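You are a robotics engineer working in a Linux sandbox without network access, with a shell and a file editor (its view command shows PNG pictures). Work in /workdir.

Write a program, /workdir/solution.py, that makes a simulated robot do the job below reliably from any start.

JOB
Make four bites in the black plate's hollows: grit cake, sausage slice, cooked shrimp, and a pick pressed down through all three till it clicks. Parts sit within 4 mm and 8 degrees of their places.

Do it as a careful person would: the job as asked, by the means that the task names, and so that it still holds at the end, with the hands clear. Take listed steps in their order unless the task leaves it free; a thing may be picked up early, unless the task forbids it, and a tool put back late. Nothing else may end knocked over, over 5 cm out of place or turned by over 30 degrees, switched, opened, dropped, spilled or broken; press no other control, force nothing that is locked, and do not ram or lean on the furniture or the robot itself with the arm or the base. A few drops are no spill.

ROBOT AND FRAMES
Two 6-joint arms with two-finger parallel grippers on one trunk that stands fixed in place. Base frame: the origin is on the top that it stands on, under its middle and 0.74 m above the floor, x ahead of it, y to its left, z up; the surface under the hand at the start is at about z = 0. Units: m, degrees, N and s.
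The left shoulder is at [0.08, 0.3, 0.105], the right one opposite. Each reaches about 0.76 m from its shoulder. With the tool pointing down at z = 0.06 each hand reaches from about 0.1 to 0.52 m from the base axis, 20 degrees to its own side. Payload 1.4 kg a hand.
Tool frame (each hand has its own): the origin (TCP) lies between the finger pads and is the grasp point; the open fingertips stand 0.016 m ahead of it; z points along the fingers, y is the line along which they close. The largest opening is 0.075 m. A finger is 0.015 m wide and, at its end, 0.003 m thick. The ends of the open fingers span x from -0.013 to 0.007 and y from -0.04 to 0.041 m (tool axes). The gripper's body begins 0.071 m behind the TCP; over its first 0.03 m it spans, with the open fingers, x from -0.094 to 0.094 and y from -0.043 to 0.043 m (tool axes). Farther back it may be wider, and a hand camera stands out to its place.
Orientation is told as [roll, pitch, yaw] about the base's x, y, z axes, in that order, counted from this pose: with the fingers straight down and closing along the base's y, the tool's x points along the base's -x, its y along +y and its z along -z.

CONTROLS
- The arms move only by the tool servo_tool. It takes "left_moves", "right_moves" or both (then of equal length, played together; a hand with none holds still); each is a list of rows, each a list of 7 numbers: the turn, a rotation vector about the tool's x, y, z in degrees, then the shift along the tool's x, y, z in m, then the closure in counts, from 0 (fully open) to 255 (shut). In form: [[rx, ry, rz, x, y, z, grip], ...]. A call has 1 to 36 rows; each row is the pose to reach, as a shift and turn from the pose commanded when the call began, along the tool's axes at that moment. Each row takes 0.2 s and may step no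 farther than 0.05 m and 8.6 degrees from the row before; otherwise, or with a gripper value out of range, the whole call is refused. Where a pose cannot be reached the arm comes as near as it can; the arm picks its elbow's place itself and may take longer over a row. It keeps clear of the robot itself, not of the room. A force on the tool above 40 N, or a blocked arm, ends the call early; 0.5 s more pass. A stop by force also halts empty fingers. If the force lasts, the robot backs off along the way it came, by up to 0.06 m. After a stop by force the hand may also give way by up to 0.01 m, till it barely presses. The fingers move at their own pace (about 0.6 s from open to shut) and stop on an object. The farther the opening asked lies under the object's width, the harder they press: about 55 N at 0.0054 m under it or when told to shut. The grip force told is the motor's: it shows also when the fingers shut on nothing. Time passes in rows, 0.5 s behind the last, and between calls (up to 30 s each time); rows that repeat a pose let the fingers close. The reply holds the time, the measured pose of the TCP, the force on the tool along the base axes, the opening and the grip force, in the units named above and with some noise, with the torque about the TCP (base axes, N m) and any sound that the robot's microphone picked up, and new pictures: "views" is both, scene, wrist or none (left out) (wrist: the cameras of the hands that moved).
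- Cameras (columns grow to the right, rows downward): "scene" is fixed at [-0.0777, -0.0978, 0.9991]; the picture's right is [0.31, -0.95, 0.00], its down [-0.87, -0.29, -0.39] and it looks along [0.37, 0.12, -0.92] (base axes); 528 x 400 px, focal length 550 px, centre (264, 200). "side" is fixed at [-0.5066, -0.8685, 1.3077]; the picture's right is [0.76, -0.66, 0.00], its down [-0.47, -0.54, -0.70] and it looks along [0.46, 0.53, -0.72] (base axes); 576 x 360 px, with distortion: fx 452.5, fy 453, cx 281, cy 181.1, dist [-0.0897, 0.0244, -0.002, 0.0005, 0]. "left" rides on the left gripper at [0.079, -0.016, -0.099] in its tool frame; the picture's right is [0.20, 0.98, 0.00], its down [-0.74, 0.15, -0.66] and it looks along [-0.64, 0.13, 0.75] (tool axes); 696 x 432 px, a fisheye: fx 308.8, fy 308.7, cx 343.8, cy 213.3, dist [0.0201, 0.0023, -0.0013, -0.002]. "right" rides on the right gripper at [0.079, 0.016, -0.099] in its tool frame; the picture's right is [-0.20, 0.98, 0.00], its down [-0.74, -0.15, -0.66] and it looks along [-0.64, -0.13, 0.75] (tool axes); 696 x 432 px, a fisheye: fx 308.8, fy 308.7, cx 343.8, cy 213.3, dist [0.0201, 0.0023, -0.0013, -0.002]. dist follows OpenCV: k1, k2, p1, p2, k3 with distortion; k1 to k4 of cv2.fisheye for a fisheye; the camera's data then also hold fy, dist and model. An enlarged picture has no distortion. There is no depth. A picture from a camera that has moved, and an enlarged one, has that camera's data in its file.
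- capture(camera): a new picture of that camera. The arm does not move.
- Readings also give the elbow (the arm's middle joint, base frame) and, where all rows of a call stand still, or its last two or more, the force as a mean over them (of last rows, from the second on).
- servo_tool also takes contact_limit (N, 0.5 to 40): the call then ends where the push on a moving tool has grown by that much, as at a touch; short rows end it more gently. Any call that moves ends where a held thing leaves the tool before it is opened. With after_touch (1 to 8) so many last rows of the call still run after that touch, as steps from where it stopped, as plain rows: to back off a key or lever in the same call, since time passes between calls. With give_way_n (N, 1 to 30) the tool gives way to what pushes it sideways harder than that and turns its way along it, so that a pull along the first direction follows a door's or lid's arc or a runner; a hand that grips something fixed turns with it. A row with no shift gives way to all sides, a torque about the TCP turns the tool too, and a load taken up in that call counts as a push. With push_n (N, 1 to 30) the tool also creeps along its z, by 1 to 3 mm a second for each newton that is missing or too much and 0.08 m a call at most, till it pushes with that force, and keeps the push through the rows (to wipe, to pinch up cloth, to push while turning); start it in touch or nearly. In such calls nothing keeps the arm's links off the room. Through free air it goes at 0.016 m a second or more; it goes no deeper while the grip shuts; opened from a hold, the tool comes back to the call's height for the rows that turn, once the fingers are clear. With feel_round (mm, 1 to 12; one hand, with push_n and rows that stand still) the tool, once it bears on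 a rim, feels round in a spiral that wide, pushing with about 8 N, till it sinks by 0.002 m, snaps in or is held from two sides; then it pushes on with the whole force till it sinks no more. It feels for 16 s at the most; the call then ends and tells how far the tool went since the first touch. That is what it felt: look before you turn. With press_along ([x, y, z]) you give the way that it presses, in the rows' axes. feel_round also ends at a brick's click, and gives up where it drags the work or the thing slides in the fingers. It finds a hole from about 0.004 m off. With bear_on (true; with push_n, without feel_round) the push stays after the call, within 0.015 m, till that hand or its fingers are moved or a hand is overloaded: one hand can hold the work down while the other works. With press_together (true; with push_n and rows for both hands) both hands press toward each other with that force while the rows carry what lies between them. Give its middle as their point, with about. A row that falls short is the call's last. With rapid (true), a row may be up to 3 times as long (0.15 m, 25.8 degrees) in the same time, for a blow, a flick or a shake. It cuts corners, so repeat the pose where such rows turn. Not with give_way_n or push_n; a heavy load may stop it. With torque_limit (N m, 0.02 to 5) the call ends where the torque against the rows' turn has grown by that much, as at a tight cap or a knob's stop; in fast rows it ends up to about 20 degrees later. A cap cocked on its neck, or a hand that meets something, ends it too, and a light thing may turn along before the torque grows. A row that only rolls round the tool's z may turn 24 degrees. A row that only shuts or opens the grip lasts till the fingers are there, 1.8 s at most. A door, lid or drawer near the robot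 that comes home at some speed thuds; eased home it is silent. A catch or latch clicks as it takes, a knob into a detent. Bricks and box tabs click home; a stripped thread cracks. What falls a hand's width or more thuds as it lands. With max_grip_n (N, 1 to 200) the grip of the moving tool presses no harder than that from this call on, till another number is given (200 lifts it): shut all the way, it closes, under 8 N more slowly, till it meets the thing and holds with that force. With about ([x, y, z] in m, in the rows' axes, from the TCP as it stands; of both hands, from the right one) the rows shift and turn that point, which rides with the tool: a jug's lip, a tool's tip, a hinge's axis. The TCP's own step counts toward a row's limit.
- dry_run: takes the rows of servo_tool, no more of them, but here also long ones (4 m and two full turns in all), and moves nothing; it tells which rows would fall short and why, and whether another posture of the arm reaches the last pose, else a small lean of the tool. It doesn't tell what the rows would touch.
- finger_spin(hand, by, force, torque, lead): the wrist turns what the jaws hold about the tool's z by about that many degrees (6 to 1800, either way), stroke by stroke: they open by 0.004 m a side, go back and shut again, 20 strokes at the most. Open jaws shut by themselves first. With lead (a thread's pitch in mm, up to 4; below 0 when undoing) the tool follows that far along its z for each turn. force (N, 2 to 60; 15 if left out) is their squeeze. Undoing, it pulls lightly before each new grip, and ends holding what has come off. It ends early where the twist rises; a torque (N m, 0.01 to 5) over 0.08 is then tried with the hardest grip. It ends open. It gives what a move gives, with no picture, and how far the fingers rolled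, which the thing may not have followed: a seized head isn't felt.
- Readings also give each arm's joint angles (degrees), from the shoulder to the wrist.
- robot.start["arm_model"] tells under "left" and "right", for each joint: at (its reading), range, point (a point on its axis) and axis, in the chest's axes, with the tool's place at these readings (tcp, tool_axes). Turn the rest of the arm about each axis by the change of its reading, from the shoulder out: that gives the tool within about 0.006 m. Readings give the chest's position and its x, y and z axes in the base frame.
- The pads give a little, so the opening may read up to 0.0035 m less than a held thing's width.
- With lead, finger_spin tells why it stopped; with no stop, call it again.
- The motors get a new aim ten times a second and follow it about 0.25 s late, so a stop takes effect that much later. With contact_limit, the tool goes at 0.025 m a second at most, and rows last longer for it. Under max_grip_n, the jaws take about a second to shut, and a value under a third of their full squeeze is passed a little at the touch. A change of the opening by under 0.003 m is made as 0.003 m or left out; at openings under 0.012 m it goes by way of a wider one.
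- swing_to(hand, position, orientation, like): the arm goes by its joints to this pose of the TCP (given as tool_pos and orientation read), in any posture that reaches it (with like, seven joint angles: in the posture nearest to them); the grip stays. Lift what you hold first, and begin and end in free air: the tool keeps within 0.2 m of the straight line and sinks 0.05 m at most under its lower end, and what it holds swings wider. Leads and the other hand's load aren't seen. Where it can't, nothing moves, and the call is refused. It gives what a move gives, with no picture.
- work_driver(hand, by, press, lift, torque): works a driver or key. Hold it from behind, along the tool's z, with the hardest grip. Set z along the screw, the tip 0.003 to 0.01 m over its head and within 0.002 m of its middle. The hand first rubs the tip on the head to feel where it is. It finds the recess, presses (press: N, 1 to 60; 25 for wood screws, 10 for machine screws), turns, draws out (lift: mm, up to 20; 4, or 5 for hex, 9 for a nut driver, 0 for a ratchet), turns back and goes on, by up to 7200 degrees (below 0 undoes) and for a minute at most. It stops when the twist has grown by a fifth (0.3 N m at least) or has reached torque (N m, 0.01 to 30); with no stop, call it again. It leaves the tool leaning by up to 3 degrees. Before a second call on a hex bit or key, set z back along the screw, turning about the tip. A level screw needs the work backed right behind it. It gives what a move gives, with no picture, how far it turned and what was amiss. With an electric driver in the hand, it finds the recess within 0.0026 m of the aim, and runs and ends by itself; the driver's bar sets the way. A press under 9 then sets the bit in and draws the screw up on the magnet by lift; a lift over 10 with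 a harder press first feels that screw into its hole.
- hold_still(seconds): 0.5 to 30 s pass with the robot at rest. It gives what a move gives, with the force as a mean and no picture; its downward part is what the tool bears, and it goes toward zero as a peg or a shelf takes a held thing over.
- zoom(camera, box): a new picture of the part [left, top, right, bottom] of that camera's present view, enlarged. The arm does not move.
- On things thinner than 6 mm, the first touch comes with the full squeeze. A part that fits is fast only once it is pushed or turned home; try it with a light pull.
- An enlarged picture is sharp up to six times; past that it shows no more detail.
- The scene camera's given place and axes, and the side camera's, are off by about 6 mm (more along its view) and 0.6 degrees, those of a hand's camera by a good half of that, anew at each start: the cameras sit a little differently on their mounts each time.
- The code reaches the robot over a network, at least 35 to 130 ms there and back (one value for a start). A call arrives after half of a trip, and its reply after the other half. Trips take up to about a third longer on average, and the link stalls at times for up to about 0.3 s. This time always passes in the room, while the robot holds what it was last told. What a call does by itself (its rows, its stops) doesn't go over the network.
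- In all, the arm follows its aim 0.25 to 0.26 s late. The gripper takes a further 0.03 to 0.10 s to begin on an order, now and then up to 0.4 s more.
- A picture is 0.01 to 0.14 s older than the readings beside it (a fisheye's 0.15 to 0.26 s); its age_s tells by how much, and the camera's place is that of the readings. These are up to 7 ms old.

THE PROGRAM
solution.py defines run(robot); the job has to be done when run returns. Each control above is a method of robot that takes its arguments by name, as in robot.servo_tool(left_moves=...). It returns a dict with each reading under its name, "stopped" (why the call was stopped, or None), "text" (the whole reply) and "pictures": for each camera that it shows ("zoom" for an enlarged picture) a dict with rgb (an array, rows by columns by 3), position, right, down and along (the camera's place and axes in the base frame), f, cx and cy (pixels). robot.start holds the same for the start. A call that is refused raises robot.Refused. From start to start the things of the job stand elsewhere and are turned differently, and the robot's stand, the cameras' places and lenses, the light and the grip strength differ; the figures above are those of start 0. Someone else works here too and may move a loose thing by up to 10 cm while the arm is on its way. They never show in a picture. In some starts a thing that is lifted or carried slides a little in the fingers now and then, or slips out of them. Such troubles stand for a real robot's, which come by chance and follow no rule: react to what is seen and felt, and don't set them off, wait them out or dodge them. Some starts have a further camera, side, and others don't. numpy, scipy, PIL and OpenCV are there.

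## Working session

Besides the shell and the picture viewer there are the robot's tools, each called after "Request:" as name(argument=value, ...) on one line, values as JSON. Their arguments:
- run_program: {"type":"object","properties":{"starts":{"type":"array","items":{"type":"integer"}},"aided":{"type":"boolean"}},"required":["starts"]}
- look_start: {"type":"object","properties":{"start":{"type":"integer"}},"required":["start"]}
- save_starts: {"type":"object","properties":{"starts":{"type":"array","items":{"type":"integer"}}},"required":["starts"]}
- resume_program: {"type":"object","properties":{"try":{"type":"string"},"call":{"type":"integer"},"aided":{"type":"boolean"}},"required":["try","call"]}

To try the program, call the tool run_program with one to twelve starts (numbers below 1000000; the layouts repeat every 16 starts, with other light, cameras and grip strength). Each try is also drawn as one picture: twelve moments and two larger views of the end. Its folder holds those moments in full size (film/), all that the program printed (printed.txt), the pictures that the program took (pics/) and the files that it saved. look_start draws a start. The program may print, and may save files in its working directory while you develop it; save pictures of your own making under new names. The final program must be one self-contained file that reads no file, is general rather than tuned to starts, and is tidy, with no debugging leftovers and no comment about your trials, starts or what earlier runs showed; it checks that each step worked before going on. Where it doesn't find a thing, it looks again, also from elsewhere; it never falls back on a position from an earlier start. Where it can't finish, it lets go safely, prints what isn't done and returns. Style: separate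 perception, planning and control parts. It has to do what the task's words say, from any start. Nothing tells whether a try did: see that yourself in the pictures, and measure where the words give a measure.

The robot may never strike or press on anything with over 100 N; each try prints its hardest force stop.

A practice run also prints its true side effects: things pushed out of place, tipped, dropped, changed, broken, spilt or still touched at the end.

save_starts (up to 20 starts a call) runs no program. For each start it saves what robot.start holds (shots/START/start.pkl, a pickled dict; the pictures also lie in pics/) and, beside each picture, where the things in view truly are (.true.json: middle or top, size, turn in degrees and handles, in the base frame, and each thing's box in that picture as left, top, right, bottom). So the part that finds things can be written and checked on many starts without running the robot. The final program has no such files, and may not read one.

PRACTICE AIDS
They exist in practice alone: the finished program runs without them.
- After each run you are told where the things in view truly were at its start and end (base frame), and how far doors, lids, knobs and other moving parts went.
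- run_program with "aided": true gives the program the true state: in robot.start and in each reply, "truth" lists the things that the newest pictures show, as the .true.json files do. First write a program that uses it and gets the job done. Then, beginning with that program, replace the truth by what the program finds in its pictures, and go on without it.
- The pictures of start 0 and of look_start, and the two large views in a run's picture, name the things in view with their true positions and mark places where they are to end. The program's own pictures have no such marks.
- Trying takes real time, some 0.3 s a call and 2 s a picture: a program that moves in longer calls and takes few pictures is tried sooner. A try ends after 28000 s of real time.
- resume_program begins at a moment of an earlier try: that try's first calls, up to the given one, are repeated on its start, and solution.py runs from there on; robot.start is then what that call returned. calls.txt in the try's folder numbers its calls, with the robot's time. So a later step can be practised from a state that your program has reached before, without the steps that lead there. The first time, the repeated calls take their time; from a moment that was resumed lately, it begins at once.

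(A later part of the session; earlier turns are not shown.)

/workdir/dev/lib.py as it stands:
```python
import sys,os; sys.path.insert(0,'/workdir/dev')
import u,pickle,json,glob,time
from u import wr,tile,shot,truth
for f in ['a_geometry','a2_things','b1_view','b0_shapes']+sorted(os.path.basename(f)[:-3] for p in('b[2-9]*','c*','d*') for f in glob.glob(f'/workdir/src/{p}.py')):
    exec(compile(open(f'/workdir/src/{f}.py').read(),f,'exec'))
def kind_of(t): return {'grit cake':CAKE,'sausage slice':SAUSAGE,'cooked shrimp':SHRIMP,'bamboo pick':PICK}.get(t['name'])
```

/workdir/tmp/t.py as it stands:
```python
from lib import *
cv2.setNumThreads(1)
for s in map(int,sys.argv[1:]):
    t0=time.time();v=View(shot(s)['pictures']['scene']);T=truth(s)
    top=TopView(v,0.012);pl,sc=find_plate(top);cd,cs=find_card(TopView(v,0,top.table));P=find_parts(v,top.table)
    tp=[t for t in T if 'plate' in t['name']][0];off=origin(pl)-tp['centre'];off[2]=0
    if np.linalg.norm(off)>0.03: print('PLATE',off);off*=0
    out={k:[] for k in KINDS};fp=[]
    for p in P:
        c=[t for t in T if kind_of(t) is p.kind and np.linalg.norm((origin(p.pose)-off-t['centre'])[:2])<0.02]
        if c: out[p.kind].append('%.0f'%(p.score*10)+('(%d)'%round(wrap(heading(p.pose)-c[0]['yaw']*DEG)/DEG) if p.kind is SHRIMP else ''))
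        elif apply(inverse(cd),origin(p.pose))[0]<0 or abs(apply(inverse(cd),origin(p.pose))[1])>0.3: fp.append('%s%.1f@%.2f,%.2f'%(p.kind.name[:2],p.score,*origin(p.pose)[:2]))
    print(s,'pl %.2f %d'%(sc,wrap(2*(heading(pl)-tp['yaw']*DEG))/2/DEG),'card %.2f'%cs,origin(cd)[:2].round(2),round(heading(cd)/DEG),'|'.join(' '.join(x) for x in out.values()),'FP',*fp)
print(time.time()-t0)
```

```bash
cd /workdir; cat src/c1_kinematics.py src/c2_room.py src/d1_arm.py
```

```text
# ======================================================================================== planning

class Kinematics:
    """One arm. Its angles are azimuth, shoulder, elbow, wrist pitch, wrist yaw and roll."""

    def __init__(self, model, chest):
        moving = np.ptp(model["range"], axis=1) > 0
        points = np.array(model["point"])[moving] + chest
        axes = np.array(model["axis"])[moving]
        tool = frame(np.add(model["tcp"], chest), turn(turn_vector(np.transpose(model["tool_axes"]))))
        wrist = points[5] + axes[5] * ((points[4] - points[5]) @ axes[5])
        self.base = points[0] * [1, 1, 0]
        self.shoulder = np.linalg.norm((points[1] - self.base)[:2]), points[1, 2]
        self.links = np.linalg.norm(np.diff([*points[1:4], wrist], axis=0), axis=1)
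        self.hand = tool[:3, :3].T @ (origin(tool) - wrist)
        self.offsets = np.zeros(6)
        angles = self.inverse(tool)
        signs = np.sign(np.sum(self.jacobian(angles)[3:].T * axes, axis=1))
        travel = (np.array(model["range"]).T - model["at"])[:, moving] * DEG
        self.low, self.high = np.sort(angles + signs * travel, axis=0)

    @staticmethod
    def bearings(azimuth):
        cos, sin = np.cos(azimuth), np.sin(azimuth)
        return np.stack([cos, sin, 0 * cos], -1), np.stack([-sin, cos, 0 * cos], -1)

    def chain(self, angles):
        """The tool's pose, the joints (shoulder, elbow, forearm's end, wrist) and the wrist's outward side."""
        out, across = self.bearings(angles[..., 0])
        joints = [self.base + self.shoulder[0] * out + self.shoulder[1] * UP]
        for index, length in enumerate(self.links):
            pitch = angles[..., 1:index + 2].sum(-1, keepdims=True)
            along = np.sin(pitch) * out + np.cos(pitch) * UP
            joints.append(joints[-1] + length * along)
        normal = np.cos(pitch) * out - np.sin(pitch) * UP
        yaw, roll = angles[..., 4:5], angles[..., 5:6]
        z = np.cos(yaw) * along + np.sin(yaw) * across
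        x = np.cos(roll) * normal - np.sin(roll) * np.cross(z, normal)
        axes = np.stack([x, np.cross(z, x), z], -1)
        return frame(joints[-1] + axes @ self.hand, axes), joints, -normal

    def forward(self, angles):
        return self.chain(angles)[0]

    def inverse(self, tool):
        """The angles for tool poses; NaN where the arm is too short."""
        x, y, z = (tool[..., :3, index] for index in range(3))
        wrist = origin(tool) - tool[..., :3, :3] @ self.hand - self.base
        azimuth = np.arctan2(wrist[..., 1], wrist[..., 0])
        out, across = self.bearings(azimuth)
        pitch = np.arctan2(np.sum(z * out, -1), z[..., 2]) % (2 * np.pi)
        upper, fore, last = self.links
        reach = np.sum(wrist * out, -1) - last * np.sin(pitch) - self.shoulder[0]
        rise = wrist[..., 2] - last * np.cos(pitch) - self.shoulder[1]
        cosine = (reach ** 2 + rise ** 2 - upper ** 2 - fore ** 2) / (2 * upper * fore)
        elbow = np.arccos(np.where(abs(cosine) < 1, cosine, np.nan))
        shoulder = np.arctan2(reach, rise) - np.arctan2(fore * np.sin(elbow), upper + fore * cosine)
        normal = np.cos(pitch)[..., None] * out - np.sin(pitch)[..., None] * UP
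        return np.stack([azimuth, shoulder, elbow, pitch - shoulder - elbow, np.arcsin(np.sum(z * across, -1)),
                         np.arctan2(np.sum(normal * y, -1), np.sum(normal * x, -1))], -1)

    def jacobian(self, angles):
        return difference(self.forward(angles + 1e-5 * np.eye(6)), self.forward(angles)).T / 1e-5

    def true(self, read):
        return read + self.offsets

    def tool(self, read):
        """Where the tool truly is at these readings."""
        return self.forward(self.true(read))

    def solve(self, tool):
        """The readings at which the tool is truly at this pose."""
        return self.inverse(tool) - self.offsets

    def margin(self, angles):
        """How far the nearest joint is from its end; negative out of reach."""
        return np.nan_to_num(np.minimum(angles - self.low, self.high - angles).min(-1), nan=-1.0)


Prism = namedtuple("Prism", "pose half corner")

# Balls that stand in for the hand: x, y, z in tool axes, radius, wanted clearance. A finger's y counts from its pad.
FINGER_BALLS = np.array([
    [0.004, 0.002, 0.014, 0.002, 0.002], [-0.005, 0.002, 0.014, 0.002, 0.002], [0.003, 0.004, 0.003, 0.004, 0.008],
    [-0.016, 0.004, 0.002, 0.004, 0.008], [0.0, 0.006, -0.018, 0.007, 0.015], [-0.03, 0.006, -0.02, 0.007, 0.015],
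    [-0.005, 0.012, -0.04, 0.012, 0.02], [-0.028, 0.011, -0.04, 0.011, 0.02], [-0.05, 0.01, -0.04, 0.011, 0.02],
    [-0.01, 0.026, -0.065, 0.018, 0.025], [-0.044, 0.026, -0.065, 0.018, 0.025], [-0.078, 0.026, -0.065, 0.018, 0.025],
    [-0.078, 0.004, -0.064, 0.016, 0.025]])
BODY_BALLS = np.array([
    [-0.044, 0, -0.09, 0.048, 0.025], [-0.044, 0, -0.14, 0.035, 0.025], [-0.044, 0, -0.18, 0.04, 0.025],
    [0.015, 0, -0.115, 0.015, 0.025], [0.05, 0, -0.11, 0.018, 0.025], [0.088, 0.014, -0.108, 0.02, 0.025],
    [0.088, -0.014, -0.108, 0.02, 0.025]])
CLUTTER_HEIGHT = 0.12
LEAST_ROOM = 0.2
JOINT_MARGIN = 3 * DEG


def block(pose, length, width, height, corner=0.0):
    """A box with rounded upright edges that stands on pose."""
    return Prism(pose @ frame([0, 0, height / 2]), np.array([length, width, height]) / 2, corner)


def post(pose, radius, height):
    return block(pose, 2 * radius, 2 * radius, height, radius)


def upright_distance(flat, upright):
    return np.hypot(np.maximum(flat, 0), np.maximum(upright, 0)) + np.minimum(np.maximum(flat, upright), 0)


def robot_prisms(bases, own):
    """The mast, both arms' feet and the other arm as it is parked."""
    prisms = [post(frame(), 0.055, 0.05), post(frame(), 0.04, 0.11), post(frame(axes=turn([0, -15 * DEG, 0])), 0.03, 0.8)]
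    for base in bases:
        prisms += [block(frame(base), 0.072, 0.2, 0.006), post(frame(base), 0.04, 0.06),
                   post(frame(base + 0.05 * UP), 0.055, 0.1)]
        if base is not own:
            prisms.append(post(frame(base + 0.15 * UP), 0.11, 0.3))
    return prisms


class Space:
    """What one arm must keep clear of."""

    def __init__(self, kinematics, prisms, clutter=None):
        self.kinematics, self.clutter = kinematics, clutter
        self.into = inverse(np.array([prism.pose for prism in prisms]))
        self.half = np.array([prism.half for prism in prisms])
        self.corner = np.array([prism.corner for prism in prisms])

    def balls(self, angles, opening, load):
        """Centres for each posture, radii and wanted clearances; then the joints."""
        tool, joints, outward = self.kinematics.chain(self.kinematics.true(angles))
        finger = FINGER_BALLS + [0, opening / 2, 0, 0, 0]
        hand = np.vstack([finger, finger * [1, -1, 1, 1, 1], BODY_BALLS, *load])
        _, elbow, fore, wrist = joints
        arm = np.stack([wrist + 0.062 * outward, fore, *np.linspace(fore, elbow, 5)[1:]], -2)
        sizes = np.vstack([hand[:, 3:], np.tile([0.043, 0.025], (arm.shape[-2], 1))])
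        return np.concatenate([apply(tool, hand[:, :3]), arm], -2), sizes[:, 0], sizes[:, 1], joints

    def distance(self, points):
        """From points to the table top or the nearest prism."""
        nearest = points[..., 2]
        for into, half, corner in zip(self.into, self.half, self.corner):
            beyond = abs(apply(into, points)) - half
            flat = upright_distance(beyond[..., 0] + corner, beyond[..., 1] + corner) - corner
            nearest = np.minimum(nearest, upright_distance(flat, beyond[..., 2]))
        return nearest

    def rate(self, angles, opening, load=()):
        """For each posture the room at its tightest spot (1 is ample) and a cost for being near things."""
        room, cost = np.full(len(angles), -1.0), np.full(len(angles), np.inf)
        within = self.kinematics.margin(angles) > JOINT_MARGIN
        if within.any():
            centres, radii, wanted, (shoulder, elbow, _, _) = self.balls(angles[within], opening, load)
            distance = self.distance(centres)
            upper, from_shoulder = (elbow - shoulder)[:, None], centres[:, :-4] - shoulder[:, None]
            share = np.clip(np.sum(from_shoulder * upper, -1) / np.sum(upper ** 2, -1), 0, 1)
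            to_upper_arm = np.linalg.norm(from_shoulder - share[..., None] * upper, axis=-1) - 0.04
            distance[:, :-4] = np.minimum(distance[:, :-4], to_upper_arm)
            room[within] = ((distance - radii) / wanted).min(-1)
            cost[within] = 4 * np.clip(1 - room[within], 0, None) ** 2
            if self.clutter is not None:
                free = upright_distance(self.clutter.distance(centres), centres[..., 2] - CLUTTER_HEIGHT) - radii
                cost[within] += np.clip(1 - free.min(-1) / 0.025, 0, None) ** 2
        return room, cost


def parked(kinematics, azimuth=100 * DEG):
    """The arm folded up high and turned to its own side."""
    return np.array([azimuth * np.sign(kinematics.base[1]), -20 * DEG, 90 * DEG, 70 * DEG, 0, 0])


def raised(kinematics, angles, height):
    """A posture with the tool higher up, leaning outward as far as the joints ask."""
    tool = kinematics.tool(angles)
    _, across = kinematics.bearings(angles[0])
    steps = np.array([np.r_[height * UP, -lean * DEG * across] for lean in range(0, 60, 5)])
    postures = kinematics.solve(nudged(tool, steps))
    return postures[kinematics.margin(postures) > 2 * JOINT_MARGIN][:1]


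def plan_route(space, start, goal, opening, load=()):
    """Postures that lead from start to goal by straight lines in the joints, or None."""
    kinematics = space.kinematics
    ends = np.array([start, goal])
    postures = [ends] + [raised(kinematics, end, height) for end in ends for height in (0.035, 0.07, 0.13)]
    postures += [[[azimuth, -15 * DEG, elbow * DEG, 70 * DEG, 0, roll]] for elbow in (85, 105)
                 for azimuth, roll in (*ends[:, [0, 5]], ends[:, [0, 5]].mean(0))]
    postures = np.vstack(postures)
    least = min(LEAST_ROOM, space.rate(ends, opening, load)[0].clip(-0.9).min() - 0.05)
    costs = np.zeros((len(postures),) * 2)
    for first, second in itertools.combinations(range(len(postures)), 2):
        span = np.linalg.norm((postures[second] - postures[first]) * [1, 1, 1, 0.6, 0.5, 0.4])
        line = np.linspace(postures[first], postures[second], 4 + int(span / 0.06))[1:-1]
        room, cost = space.rate(line, opening, load)
        if room.min() > least:
            costs[first, second] = 0.1 + span + cost.max() + cost.mean()
        if second == 1 and room.min() > 1 and cost.max() == 0:
            return ends
    _, before = dijkstra(costs, directed=False, indices=1, return_predecessors=True)
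    if before[0] < 0:
        return None
    route = [0]
    while route[-1] != 1:
        route.append(before[route[-1]])
    return postures[route]


# ========================================================================================= control

FULL_OPENING = 0.075
FINGERS_DOWN = np.diag([-1.0, 1.0, -1.0])
FRICTION_LAG = np.array([0.24, 0.53, 0.55, 0.55, 0.48, 0.38]) * DEG
STIFFNESS = np.array([80, 150, 70, 40, 20, 10])
RUN_UPS = np.array(list(itertools.product(*[[-1.9, -1.2, -0.7, 0.7, 1.2, 1.9]] * 5, [0.8]))) * DEG
ROW_SHIFT, ROW_TURN, MOST_ROWS = 0.04, 7 * DEG, 36


class Setback(Exception):
    """A step did not go as planned; a fresh look may mend it."""


class Arm:
    """Moves one arm by its joints, making up for their friction."""

    def __init__(self, robot, name):
        self.robot, self.name = robot, name
        self.kinematics = Kinematics(robot.start["arm_model"][name], robot.start["chest position"])
        self.note(robot.start)
        self.mount = inverse(self.kinematics.forward(self.angles)) @ camera_pose(robot.start["pictures"][name])
        self.aim = None
        self.closure = 0
        self.way = np.zeros(6)
        self.lag = np.array([-FRICTION_LAG, FRICTION_LAG])
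        self.snapped = False

    def note(self, reply):
        axes = Rotation.from_euler("xyz", reply[f"{self.name}_orientation"], degrees=True).as_matrix() @ FINGERS_DOWN
        self.angles = self.kinematics.inverse(frame(reply[f"{self.name}_tool_pos"], axes))
        self.opening = reply[f"{self.name}_opening"]
        self.squeeze = reply[f"{self.name}_grasp_force"]

    @property
    def tool(self):
        return self.kinematics.tool(self.angles)

    def take_aim(self):
        """Rows count from the commanded pose, which is unknown at the start and after a stop."""
        angles = np.clip(self.angles, self.kinematics.low + 2 * DEG, self.kinematics.high - 2 * DEG)
        pose = self.kinematics.forward(angles)
        orientation = Rotation.from_matrix(pose[:3, :3] @ FINGERS_DOWN).as_euler("xyz", degrees=True)
        try:
            self.note(self.robot.swing_to(hand=self.name, position=origin(pose).tolist(), orientation=orientation.tolist()))
        except self.robot.Refused:
            self.note(self.robot.hold_still(seconds=0.5))
        self.aim, self.way = angles, np.zeros(6)

    def send(self, aims, **options):
        """One row for each posture, and more where the step is too long for one."""
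        aims = np.clip([self.aim, *aims], self.kinematics.low + 1.5 * DEG, self.kinematics.high - 1.5 * DEG)
        counts = 1 + (self.effort(aims) / 1.15).astype(int)
        aims = np.vstack([np.linspace(first, second, count + 1)[1:] for first, second, count in zip(aims, aims[1:], counts)])
        for first in range(0, len(aims), MOST_ROWS):
            batch = aims[first:first + MOST_ROWS]
            steps = inverse(self.kinematics.forward(self.aim)) @ self.kinematics.forward(batch)
            rows = [[*(turn_vector(step) / DEG).tolist(), *origin(step).tolist(), self.closure] for step in steps]
            try:
                reply = self.robot.servo_tool(**{f"{self.name}_moves": rows}, **options)
            except self.robot.Refused as refusal:
                self.aim = None
                raise Setback(f"the {self.name} arm's move was refused: {refusal}")
            self.note(reply)
            self.aim = batch[-1]
            self.snapped |= any(sound in str(reply.get("heard")) for sound in ("snap", "click"))
            if reply["stopped"] or "out of reach" in reply["text"]:
                self.aim = None
                raise Setback(f"the {self.name} arm stopped: {reply['stopped'] or 'out of reach'}")

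    def effort(self, path):
        """How many rows each step of a path is worth."""
        poses = self.kinematics.forward(path)
        steps = difference(poses[1:], poses[:-1])
        return np.max([np.linalg.norm(steps[:, :3], axis=1) / ROW_SHIFT, np.linalg.norm(steps[:, 3:], axis=1) / ROW_TURN,
                       abs(np.diff(path, axis=0)).max(1) / ROW_TURN], axis=0)

    def follow(self, path, still=0.12 * DEG):
        """Goes through postures; each joint that moves is led by its lag in that direction."""
        if self.aim is None:
            self.take_aim()
        aims, last = [self.aim], self.angles
        for angles in path:
            moving = (abs(angles - last) > still) | (np.sign(angles - last) == self.way)
            self.way, last = np.where(moving, np.sign(angles - last), self.way), np.where(moving, angles, last)
            aims.append(np.where(moving, angles + np.where(self.way > 0, self.lag[1], self.lag[0]), aims[-1]))
        self.send(aims[1:] + aims[-1:])

    def travel(self, route):
        """Along straight lines in the joints, gathering and losing speed gently."""
        fine = np.vstack([np.linspace(first, second, 40) for first, second in zip([self.angles, *route[1:-1]], route[1:])])
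        marks = np.r_[0, np.cumsum(self.effort(fine) + 1e-9)]
        count = int(marks[-1]) + 3
        speeds = np.minimum(np.minimum(np.arange(1, count + 1), np.arange(count, 0, -1)), 3)
        stops = np.cumsum(speeds) / speeds.sum() * marks[-1]
        self.follow(np.column_stack([np.interp(stops, marks, column) for column in fine.T]))

    def line(self, tool, step):
        """Postures on the straight way to a pose of the tool."""
        change = difference(tool, self.tool)
        count = 1 + int(max(np.linalg.norm(change[:3]) / step, np.linalg.norm(change[3:]) / (3 * DEG)))
        path = self.kinematics.solve(nudged(self.tool, np.outer(np.arange(1, count + 1) / count, change)))
        if self.kinematics.margin(path).min() < 0:
            raise Setback(f"the {self.name} arm cannot reach there")
        return path

    def slide(self, tool, step=0.012):
        self.follow(self.line(tool, step))

    def settle(self, tool, point=(0, 0, 0), sideways=0.0007, upright=0.0015, tries=5):
        """Brings a point of the tool to its place from above with all joints sliding, which repeats well."""
        goal, spot = self.line(tool, 1.0)[-1], frame(point)
        motion = difference(self.kinematics.tool(goal + 1e-5 * np.eye(6)) @ spot, tool @ spot).T / 1e-5
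        moves = RUN_UPS @ motion[:3].T
        run_up = RUN_UPS[np.argmin(np.linalg.norm(moves[:, :2], axis=1) + 0.3 * abs(moves[:, 2] - 0.007))]
        weights = 1 / np.array([0.0003] * 3 + [0.3 * DEG] * 3)
        gain = np.linalg.pinv(np.vstack([motion * weights[:, None], np.eye(6) / (0.15 * DEG)]))[:, :6] * weights
        sides = (run_up < 0).astype(int), np.arange(6)
        for _ in range(tries):
            lead_in = self.line(self.kinematics.tool(goal + run_up), 0.015)
            self.follow([*lead_in, *(goal + np.outer([1, 0.6, 0.3, 0.1, 0], run_up))])
            miss = difference(tool @ spot, self.tool @ spot)
            self.lag[sides] = np.clip(self.lag[sides] + 0.6 * gain @ miss, *np.sort(np.outer([0.2, 2], -np.sign(run_up) * FRICTION_LAG), axis=0))
            if np.linalg.norm(miss[:2]) < sideways and abs(miss[2]) < upright:
                break
        return miss

    def ask_opening(self, opening):
        self.closure = int(np.clip((FULL_OPENING - opening) / FULL_OPENING * 255, 0, 255))

    def rest(self, rows, **options):
        if self.aim is None:
            self.take_aim()
        self.send(np.tile(self.aim, (rows, 1)), **options)

    def open(self, opening):
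        self.ask_opening(opening)
        self.rest(3)

    def shut(self, force):
        self.closure = 255
        self.rest(6, max_grip_n=force)
        for _ in range(3):
            if self.squeeze > 0.5 * force:
                break
            self.rest(3)
```

```bash
cd /workdir; sed -i '1s/.*/import sys; sys.path.insert(0,"\/workdir\/dev")\nfrom lib import */' tmp/t.py; python tmp/t.py $(seq 0 23); cat tmp/run.py | head -120; cat dev/exp_head.py
```

```text
0 pl 0.87 0 card 0.88 [0.49 0.  ] 3 10 10 10|10 10 9 6|8(-2) 8(-7) 8(-5) 7(-1)|10 10 10 FP pi1.0@0.37,-0.29 pi0.9@0.36,0.60 sh0.7@0.16,-0.11 sh0.7@0.10,0.17 sa0.6@-0.08,0.11 sh0.6@0.16,-0.30 sa0.5@0.25,-0.21 sh0.5@0.38,0.43 sa0.5@0.41,0.11 sa0.5@-0.06,0.03 sa0.5@0.52,0.35 sa0.5@0.44,-0.33 sa0.5@0.38,-0.29 sa0.5@0.53,-0.32
1 pl 0.82 0 card 0.82 [ 0.48 -0.06] 0 10 10 10 10|10 10 10 10|8(-3) 8(2) 7(-1) 7(3)|10 10 9 FP pi1.0@0.38,-0.38 pi0.7@0.37,0.52 pi0.7@0.39,0.50 sa0.7@0.38,0.54 sh0.6@0.13,-0.17 sh0.6@0.38,0.27 pi0.5@0.45,0.23 pi0.5@0.42,-0.06 sa0.5@-0.19,-0.01 sa0.5@0.23,-0.23 sa0.5@0.23,-0.37 sa0.5@0.47,-0.66 sa0.5@0.31,0.35 sa0.5@0.29,0.05 sh0.5@0.47,0.24 sh0.5@0.26,-0.73 sa0.4@0.25,0.06 pi0.4@0.40,-0.19 pi0.4@0.47,0.21 sh0.4@0.37,0.53
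2 pl 0.74 2 card 0.74 [-0.18  0.26] -12 10 10 10 8|10 7 7 6|9(-4) 8(1) 7(-2)|10 10 10 FP sa0.7@0.45,0.72 pi0.6@0.43,0.74 pi0.6@0.42,0.69 sh0.6@0.41,0.50 sh0.6@0.50,0.57 sa0.5@0.68,-0.71 sh0.5@0.13,-0.46 sa0.5@0.68,0.41
3 pl 0.87 0 card 0.77 [0.44 0.06] 0 10 10 8 8|10 10 5|8(-6) 7(-1) 7(-4) 6(0)|9 9 8 FP pi0.8@0.36,-0.18 sa0.7@0.34,0.71 sa0.6@0.34,0.57 sh0.6@0.08,0.06 pi0.6@0.32,0.56 pi0.6@0.33,0.70 sh0.6@0.01,-0.08 sh0.5@0.18,0.25 sh0.5@0.03,-0.60 pi0.5@0.31,0.62 pi0.5@0.33,0.64 sh0.4@0.21,-0.61 sa0.4@0.48,-0.32
4 pl 0.88 1 card 0.87 [ 0.53 -0.21] 0 10 10 10 10|10 10 10 10|8(-5) 8(0) 7(-3) 7(1)|10 10 10 FP pi1.0@0.46,-0.53 pi0.8@0.41,0.32 pi0.7@0.41,0.28 sh0.7@0.09,0.02 sh0.6@0.33,0.04 pi0.6@0.45,-0.18 sa0.6@0.30,-0.67 pi0.5@0.43,0.29 pi0.5@0.24,-0.56 pi0.5@0.41,0.40 sa0.5@0.32,-0.51 sa0.5@-0.09,0.05 gr0.5@0.27,0.38 sa0.5@0.32,-0.04 sa0.5@0.45,0.41 pi0.5@0.43,-0.11 pi0.5@0.41,-0.31 sa0.5@0.27,-0.03 sa0.5@0.36,0.36 sa0.4@0.43,0.34 sh0.4@0.42,0.28
5 pl 0.75 1 card 0.74 [ 0.51 -0.  ] 0 10 10 10 10|10 10 10 10|9(2) 8(-5) 7(-8) 5(116)|10 10 10 FP pi1.0@0.46,-0.18 sa0.7@0.44,0.62 sh0.7@0.15,0.24 pi0.7@0.40,0.66 sh0.6@0.20,-0.00 pi0.6@0.42,0.60 pi0.6@0.42,0.15 sh0.6@0.48,0.42 pi0.5@0.41,0.11 pi0.5@0.39,0.03 pi0.5@0.42,0.64 sa0.4@0.50,0.36 sa0.4@0.43,0.07 sa0.4@0.32,-0.06 sa0.4@0.07,-0.25 sa0.4@0.35,-0.16 sa0.4@0.44,0.68 sa0.4@-0.12,-0.10
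6 pl 0.81 0 card 0.85 [0.55 0.06] 0 10 6|10 10 7 5|9(-2) 8(3) 7(0) 7(-8)|10 10 10 FP pi1.0@0.46,-0.10 sa0.6@0.46,0.68 sh0.6@0.23,0.15 pi0.6@0.44,0.74 sh0.6@0.19,0.05 sh0.6@0.18,-0.14 sh0.6@0.44,0.54 pi0.6@0.44,0.65 sh0.6@0.16,-0.50 pi0.5@0.42,0.71 sa0.5@0.46,0.74 sa0.5@0.42,-0.35 sa0.4@0.32,-0.15
7 pl 0.93 0 card 0.90 [0.56 0.07] 0 10 10 10 9|10 10 10|8(-4) 8(3) 7(5) 7(-3)|10 10 10 FP pi1.0@0.51,-0.19 pi0.7@0.45,0.62 sh0.7@0.24,-0.08 pi0.7@0.43,0.60 sa0.6@0.02,0.05 sa0.6@0.04,0.01 pi0.6@0.45,0.59 sh0.6@0.44,-0.27 pi0.5@0.41,-0.24 sa0.5@0.50,0.39 sa0.5@0.46,0.66 pi0.5@0.48,0.12 sa0.5@0.41,-0.32 sa0.5@0.37,-0.16 pi0.5@0.45,-0.01 sa0.5@0.49,0.15 sa0.5@0.51,-0.31
8 pl 0.76 -1 card 0.81 [0.5  0.03] 0 10 10 10 6|10 10 10 6|7(3) 7(-2) 7(0) 6(-8)|10 10 10 FP pi1.0@0.42,-0.20 sa0.7@0.41,0.54 pi0.7@0.41,0.61 pi0.6@0.40,0.50 sh0.6@0.33,-0.33 sa0.6@0.28,-0.19 sa0.5@0.41,0.60 sa0.5@0.31,-0.38 sa0.5@-0.19,-0.02 sa0.5@0.25,-0.11 pi0.5@0.40,0.56 sa0.5@0.26,0.17 pi0.4@0.40,0.60 pi0.4@0.41,0.58 sa0.4@0.01,-0.55
9 pl 0.78 0 card 0.70 [0.53 0.08] 0 10 10 10 10|10 10 10 5|9(-2) 7(3) 7(0) 6(4)|10 10 10 FP pi1.0@0.40,-0.11 sh0.6@0.21,0.04 pi0.6@0.43,0.64 sh0.6@0.46,-0.26 sa0.5@0.26,-0.15 sa0.5@0.17,-0.43 sh0.5@0.60,0.39 sa0.5@0.40,-0.12 sa0.4@0.28,0.01 sa0.4@0.40,-0.31 sa0.4@0.29,-0.39
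10 pl 0.87 1 card 0.83 [0.52 0.09] 0 10 10 8 7|10 10 10|8(-1) 8(-6) 7(0) 7(-4)|10 10 10 FP pi1.0@0.48,-0.16 sa0.7@0.43,0.73 sh0.7@0.12,-0.18 sh0.7@0.36,0.43 sh0.6@0.17,-0.05 pi0.6@0.41,0.69 pi0.6@0.41,0.55 sa0.6@0.43,0.61 sa0.5@0.34,-0.19 sa0.5@0.43,0.68 sh0.5@0.30,-0.56 sa0.5@0.06,-0.23 sa0.5@0.49,0.73 sa0.5@0.45,0.36 sa0.4@0.37,-0.34 pi0.4@0.41,0.61 sa0.4@0.49,-0.16 pi0.4@0.40,0.64
11 pl 0.90 1 card 0.88 [ 0.56 -0.12] 0 10 10 10 10|10 10 8 8|8(-1) 8(4) 7(1) 7(-7)|10 10 10 FP pi1.0@0.40,-0.42 pi0.7@0.44,0.43 pi0.6@0.42,0.50 sh0.6@0.27,0.19 sh0.6@0.44,-0.52 pi0.5@0.46,-0.04 sa0.5@0.26,-0.67 sa0.5@0.59,-0.70 pi0.5@0.44,0.46 sh0.5@0.37,0.30 sa0.5@0.46,0.47 pi0.5@0.44,0.48 sa0.4@0.50,0.31 pi0.4@0.41,-0.16 sa0.4@0.09,0.36 sa0.4@0.38,-0.73 pi0.4@0.45,0.03
12 pl 0.88 1 card 0.84 [0.51 0.09] -3 9 8 7|10 8|8(-3) 8(-8) 7(6) 7(-2)|10 10 10 FP pi1.0@0.44,-0.18 sa0.7@0.43,0.62 pi0.7@0.41,0.70 sh0.7@0.16,-0.16 pi0.6@0.40,0.57 sa0.5@0.30,-0.18 sa0.5@0.43,0.70 sh0.5@0.13,-0.56 sa0.5@0.38,-0.32 sa0.5@0.03,0.37 pi0.4@0.40,0.68 sa0.4@0.43,0.07 sa0.4@0.13,0.18 pi0.4@0.41,0.65 pi0.4@0.41,0.63 sa0.4@0.48,-0.32 sh0.4@0.31,-0.57 sa0.4@0.48,0.36
13 pl 0.78 0 card 0.68 [ 0.54 -0.17] 0 10 10 10|10 10 10 10|7(3) 6(-2) 6(0) 5(-8)|10 10 10 FP pi1.0@0.48,-0.43 pi0.8@0.41,0.39 sh0.6@0.17,-0.07 pi0.6@0.43,0.43 sh0.6@0.31,0.13 sa0.6@0.43,0.43 sh0.6@0.41,0.25 sa0.5@0.48,-0.43 sa0.5@0.04,0.37 sa0.5@-0.18,0.21 sa0.5@0.30,0.03 sa0.4@0.23,-0.73 sa0.4@0.37,0.64
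14 pl 0.92 0 card 0.89 [0.55 0.  ] 0 10 10 9 9|10 10 10 10|8(3) 8(-4) 7(5) 7(-3)|10 10 10 FP pi1.0@0.39,-0.18 sh0.7@0.06,-0.12 pi0.6@0.46,0.06 pi0.5@0.42,-0.07 sa0.5@0.47,0.08 sa0.5@0.52,-0.34 sa0.5@0.52,0.35 pi0.5@0.43,0.13 sa0.5@0.25,-0.16 sa0.5@0.43,-0.35 sa0.5@0.69,0.40
15 pl 0.62 0 card 0.75 [0.45 0.1 ] 0 10 10 10 6|10 10 10 10|7(-5) 7(0) 7(-3) 5(1)|10 10 10 FP sa0.7@0.35,0.62 sh0.6@0.23,-0.20 pi0.6@0.36,0.73 pi0.6@0.36,0.59 sh0.5@-0.01,0.33 sa0.5@0.35,0.68 sa0.5@0.33,-0.18 sa0.5@0.21,-0.05 sa0.5@-0.19,-0.07 pi0.5@0.35,0.65 sa0.5@0.07,0.38 pi0.5@0.35,0.67 sa0.4@0.54,-0.54
16 pl 0.88 0 card 0.86 [ 0.48 -0.01] 3 10 10 9 9|10 8 7 5|8(-7) 8(-2) 7(-1) 7(-5)|10 10 10 FP pi0.9@0.35,-0.30 sa0.7@0.39,0.69 sa0.7@0.39,0.56 sh0.6@0.09,0.17 sh0.6@0.15,-0.11 pi0.6@0.37,0.67 pi0.6@0.37,0.53 sh0.6@0.15,-0.30 sh0.6@0.37,0.42 sa0.5@0.24,-0.22 sa0.5@0.02,-0.54 pi0.5@0.37,0.61 pi0.5@0.36,0.59 sa0.5@0.39,0.63 sa0.5@0.40,-0.37 sh0.4@0.26,-0.62 sa0.4@0.16,-0.60
17 pl 0.84 0 card 0.90 [ 0.48 -0.05] 0 10 10 10 10|10 10 9 8|8(-3) 7(2) 6(-1) 6(3)|10 10 9 FP pi0.7@0.35,0.51 pi0.7@0.35,0.49 sa0.7@0.38,0.53 sh0.7@0.13,-0.06 sh0.6@0.13,-0.15 sh0.6@0.47,0.26 sh0.6@0.38,0.28 sa0.5@0.51,-0.36 sa0.5@0.18,-0.62 pi0.5@0.36,0.28 sa0.5@0.27,-0.36 sa0.5@0.05,-0.36 pi0.5@0.36,0.26 sh0.4@0.40,0.53 sa0.4@0.51,0.31
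18 pl 0.69 2 card 0.78 [-0.17  0.23] -9 10 10 10 6|10 10 10 5|8(-4) 7(1) 7(-2) 5(-10)|10 10 10 FP sa0.7@0.47,0.72 pi0.6@0.44,0.74 pi0.6@0.45,0.69 sh0.6@0.44,0.50 sh0.6@0.53,0.57 sh0.5@0.15,-0.46 sa0.4@0.68,0.41
19 pl 0.80 0 card 0.84 [0.44 0.04] 0 10 6|10 10 10|8(-1) 8(-6) 8(0) 8(-4)|10 10 10 FP pi1.0@0.36,-0.21 sa0.8@0.34,0.56 pi0.7@0.33,0.56 sh0.6@0.19,0.23 sh0.6@0.01,-0.10 pi0.6@0.34,0.52 sa0.5@0.08,-0.55 gr0.5@0.18,0.32 sa0.5@0.35,-0.38 sa0.5@-0.19,-0.01 sa0.5@0.51,-0.31 sa0.4@0.18,-0.13 sa0.4@0.36,-0.21 sa0.4@0.23,-0.27 sh0.4@0.33,0.58
20 pl 0.89 1 card 0.88 [ 0.51 -0.19] 0 10 10 10 10|10 10 10 8|8(-5) 8(0) 8(-3) 7(1)|10 10 10 FP pi1.0@0.44,-0.51 pi0.9@0.39,0.42 pi0.7@0.39,0.30 sh0.7@0.07,0.04 sh0.6@0.31,0.07 pi0.6@0.41,0.35 sa0.5@0.40,0.45 sa0.5@0.42,0.38 sa0.5@-0.08,0.06 pi0.5@0.41,0.31 sa0.5@0.29,-0.66 sa0.4@0.45,0.44 sa0.4@0.29,-0.30 gr0.4@0.24,0.40 sa0.4@0.30,-0.49 pi0.4@0.39,0.40 sa0.4@0.36,0.38
21 pl 0.78 -2 card 0.80 [0.48 0.01] -3 10 10 10 10|10 10 10 9|8(2) 7(-5) 7(-8) 7(-4)|10 10 10 FP pi0.9@0.43,-0.18 sa0.7@0.42,0.61 sh0.6@0.13,0.23 sh0.6@0.46,0.40 sh0.6@0.17,-0.01 sa0.6@0.43,0.74 pi0.6@0.40,0.59 pi0.6@0.41,0.73 pi0.5@0.39,0.65 pi0.5@0.41,0.67 sa0.5@0.30,-0.14 sa0.5@0.43,0.68 sa0.5@0.36,-0.38 sa0.4@0.44,-0.30
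22 pl 0.88 0 card 0.80 [0.54 0.07] 0 8|10 10 9 9|8(-2) 8(3) 7(0) 7(-8)|10 10 9 FP pi1.0@0.45,-0.12 sa0.7@0.46,0.66 sa0.7@0.46,0.73 sh0.6@0.17,-0.15 pi0.6@0.45,0.62 pi0.6@0.45,0.74 sh0.6@0.44,0.53 sa0.5@0.52,0.36 sa0.5@0.59,-0.40 sa0.4@-0.19,0.00 sa0.4@0.32,-0.35 gr0.4@0.40,0.36
23 pl 0.90 0 card 0.89 [0.53 0.05] 0 10 10 10 9|10 10 10|8(-4) 8(-9) 8(5) 7(-3)|10 10 10 FP pi1.0@0.42,0.55 pi1.0@0.49,-0.21 sh0.7@0.23,-0.09 sh0.6@0.41,-0.28 sa0.5@0.47,0.13 sa0.5@0.36,-0.17 sa0.5@0.40,-0.34 sa0.5@0.47,0.05 sa0.5@0.50,-0.33 sa0.5@0.50,0.35 sa0.5@0.68,-0.43 sa0.4@0.50,-0.21
1.9177970886230469
def camera_pose(p): return frame(p['position'],np.column_stack([p['right'],p['down'],p['along']]))
def gripR(yaw,lean): return turn([0,0,yaw*DEG])@turn([0,-lean*DEG,0])@FINGERS_DOWN
def run(robot):
    robot=Spy(robot);rng=np.random.default_rng(0)
    A={h:Arm(robot,h) for h in('left','right')};bases=[a.kinematics.base for a in A.values()]
    a=A['left'];K=a.kinematics;sp=Space(K,robot_prisms(bases,K.base))
    for p,yaw,lean in(((0.25,0.2,0.1),0,0),((0.27,-0.12,0.1),-50,20),((0.3,0.05,0.1),30,10)):
        T=frame(p,gripR(yaw,lean));a.travel(plan_route(sp,a.angles,K.solve(T),0.075));print('at',robot.clock,(difference(a.tool,T)*1e3)[:3].round(1))
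        for k in range(4):
            d=np.r_[rng.normal(0,0.002,2),[0,-0.02,-0.005,-0.004,0.02][k]];T=shifted(T,d);out=[]
            for i in range(4):
                e=a.settle(T,tries=1);out.append('%s %.1f'%((e[:3]*1e3).round(1),np.linalg.norm(e[3:])/DEG))
                if np.linalg.norm(e[:2])<0.0007 and abs(e[2])<0.0015:break
            print('  ',' | '.join(out))
        print((a.lag/DEG).round(2).tolist())
import numpy as np, cv2, pickle, time, os
from scipy.spatial.transform import Rotation as Rot
R0=np.diag([-1.,1,-1])
def rpy2R(o): return Rot.from_euler('xyz',o,degrees=True).as_matrix()@R0
def R2rpy(R): return Rot.from_matrix(R@R0.T).as_euler('xyz',degrees=True)
LOG=[]
class Arm:
    def __init__(s,robot,h):
        s.robot=robot;s.h=h;s.r=robot.start
        s.p=np.array(s.r[h+'_tool_pos']);s.R=rpy2R(s.r[h+'_orientation']);s.g=0
    def note(s,r,tag):
        if s.h+'_tool_pos' in r: s.r=r
        LOG.append(dict(tag=tag,h=s.h,p=s.p.copy(),R=s.R.copy(),g=s.g,r={k:v for k,v in r.items()}))
        if s.h+'_tool_pos' in r:
            h=s.h
            e=(np.array(r[h+'_tool_pos'])-s.p)*1000
            er=Rot.from_matrix(rpy2R(r[h+'_orientation'])@s.R.T).as_rotvec(degrees=True)
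            print(tag,'t',r['clock'],'cmd',s.p.round(4),'err',e.round(1),er.round(1),'F',r[h+'_ft_force'],'op',r[h+'_opening'],r[h+'_grasp_force'],'q',r[h+'_joint angles'],r['stopped'])
        return r
    def swing(s,p,o):
        r=s.robot.swing_to(hand=s.h,position=list(map(float,p)),orientation=list(map(float,o)))
        s.p=np.array(p,float);s.R=rpy2R(o)
        return s.note(r,'swing')
    def rows(s,poses,g=None,tag='rows',**k):
        if g is not None: s.g=g
        rows=[[*Rot.from_matrix(s.R.T@R).as_rotvec(degrees=True),*(s.R.T@(p-s.p)),s.g] for p,R in poses]
        r=s.robot.servo_tool(**{s.h+'_moves':[[float(x) for x in w] for w in rows]},**k)
        s.p,s.R=np.array(poses[-1][0],float),poses[-1][1]
        return s.note(r,tag)
    def line(s,p,R,step=0.03,hold=1,n=1):
        p=np.array(p,float)
        rv=Rot.from_matrix(s.R.T@R).as_rotvec()
        n=max(n,int(np.ceil(max(np.linalg.norm(p-s.p)/step,np.degrees(np.linalg.norm(rv))/8))))
        return [(s.p+(p-s.p)*t,s.R@Rot.from_rotvec(rv*t).as_matrix()) for t in np.arange(1,n+1)/n]+[(p,R)]*hold
    def go(s,p,o=None,g=None,step=0.03,hold=1,tag='go',**k):
        R=s.R if o is None else rpy2R(o)
        return s.rows(s.line(p,R,step,hold),g,tag,**k)
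    def cap(s,c=None,tag='cap'):
        return s.note(s.robot.capture(camera=c or s.h),tag)
    def zoom(s,c,box,tag='zoom'):
        return s.note(s.robot.zoom(camera=c,box=[float(b) for b in box]),tag)
def save(): pickle.dump(LOG,open('log.pkl','wb'))
def project(pic,P):
    P=np.atleast_2d(P)-pic['position'];x=P@pic['right'];y=P@pic['down'];z=P@pic['along']
    if pic.get('model')=='fisheye':
        r=np.hypot(x,y);t=np.arctan2(r,z);k=pic['dist'];td=t*(1+k[0]*t**2+k[1]*t**4+k[2]*t**6+k[3]*t**8)
        a,b=x*td/r,y*td/r
    else: a,b=x/z,y/z
    return np.c_[pic['f']*a+pic['cx'],pic.get('fy',pic['f'])*b+pic['cy']]
```

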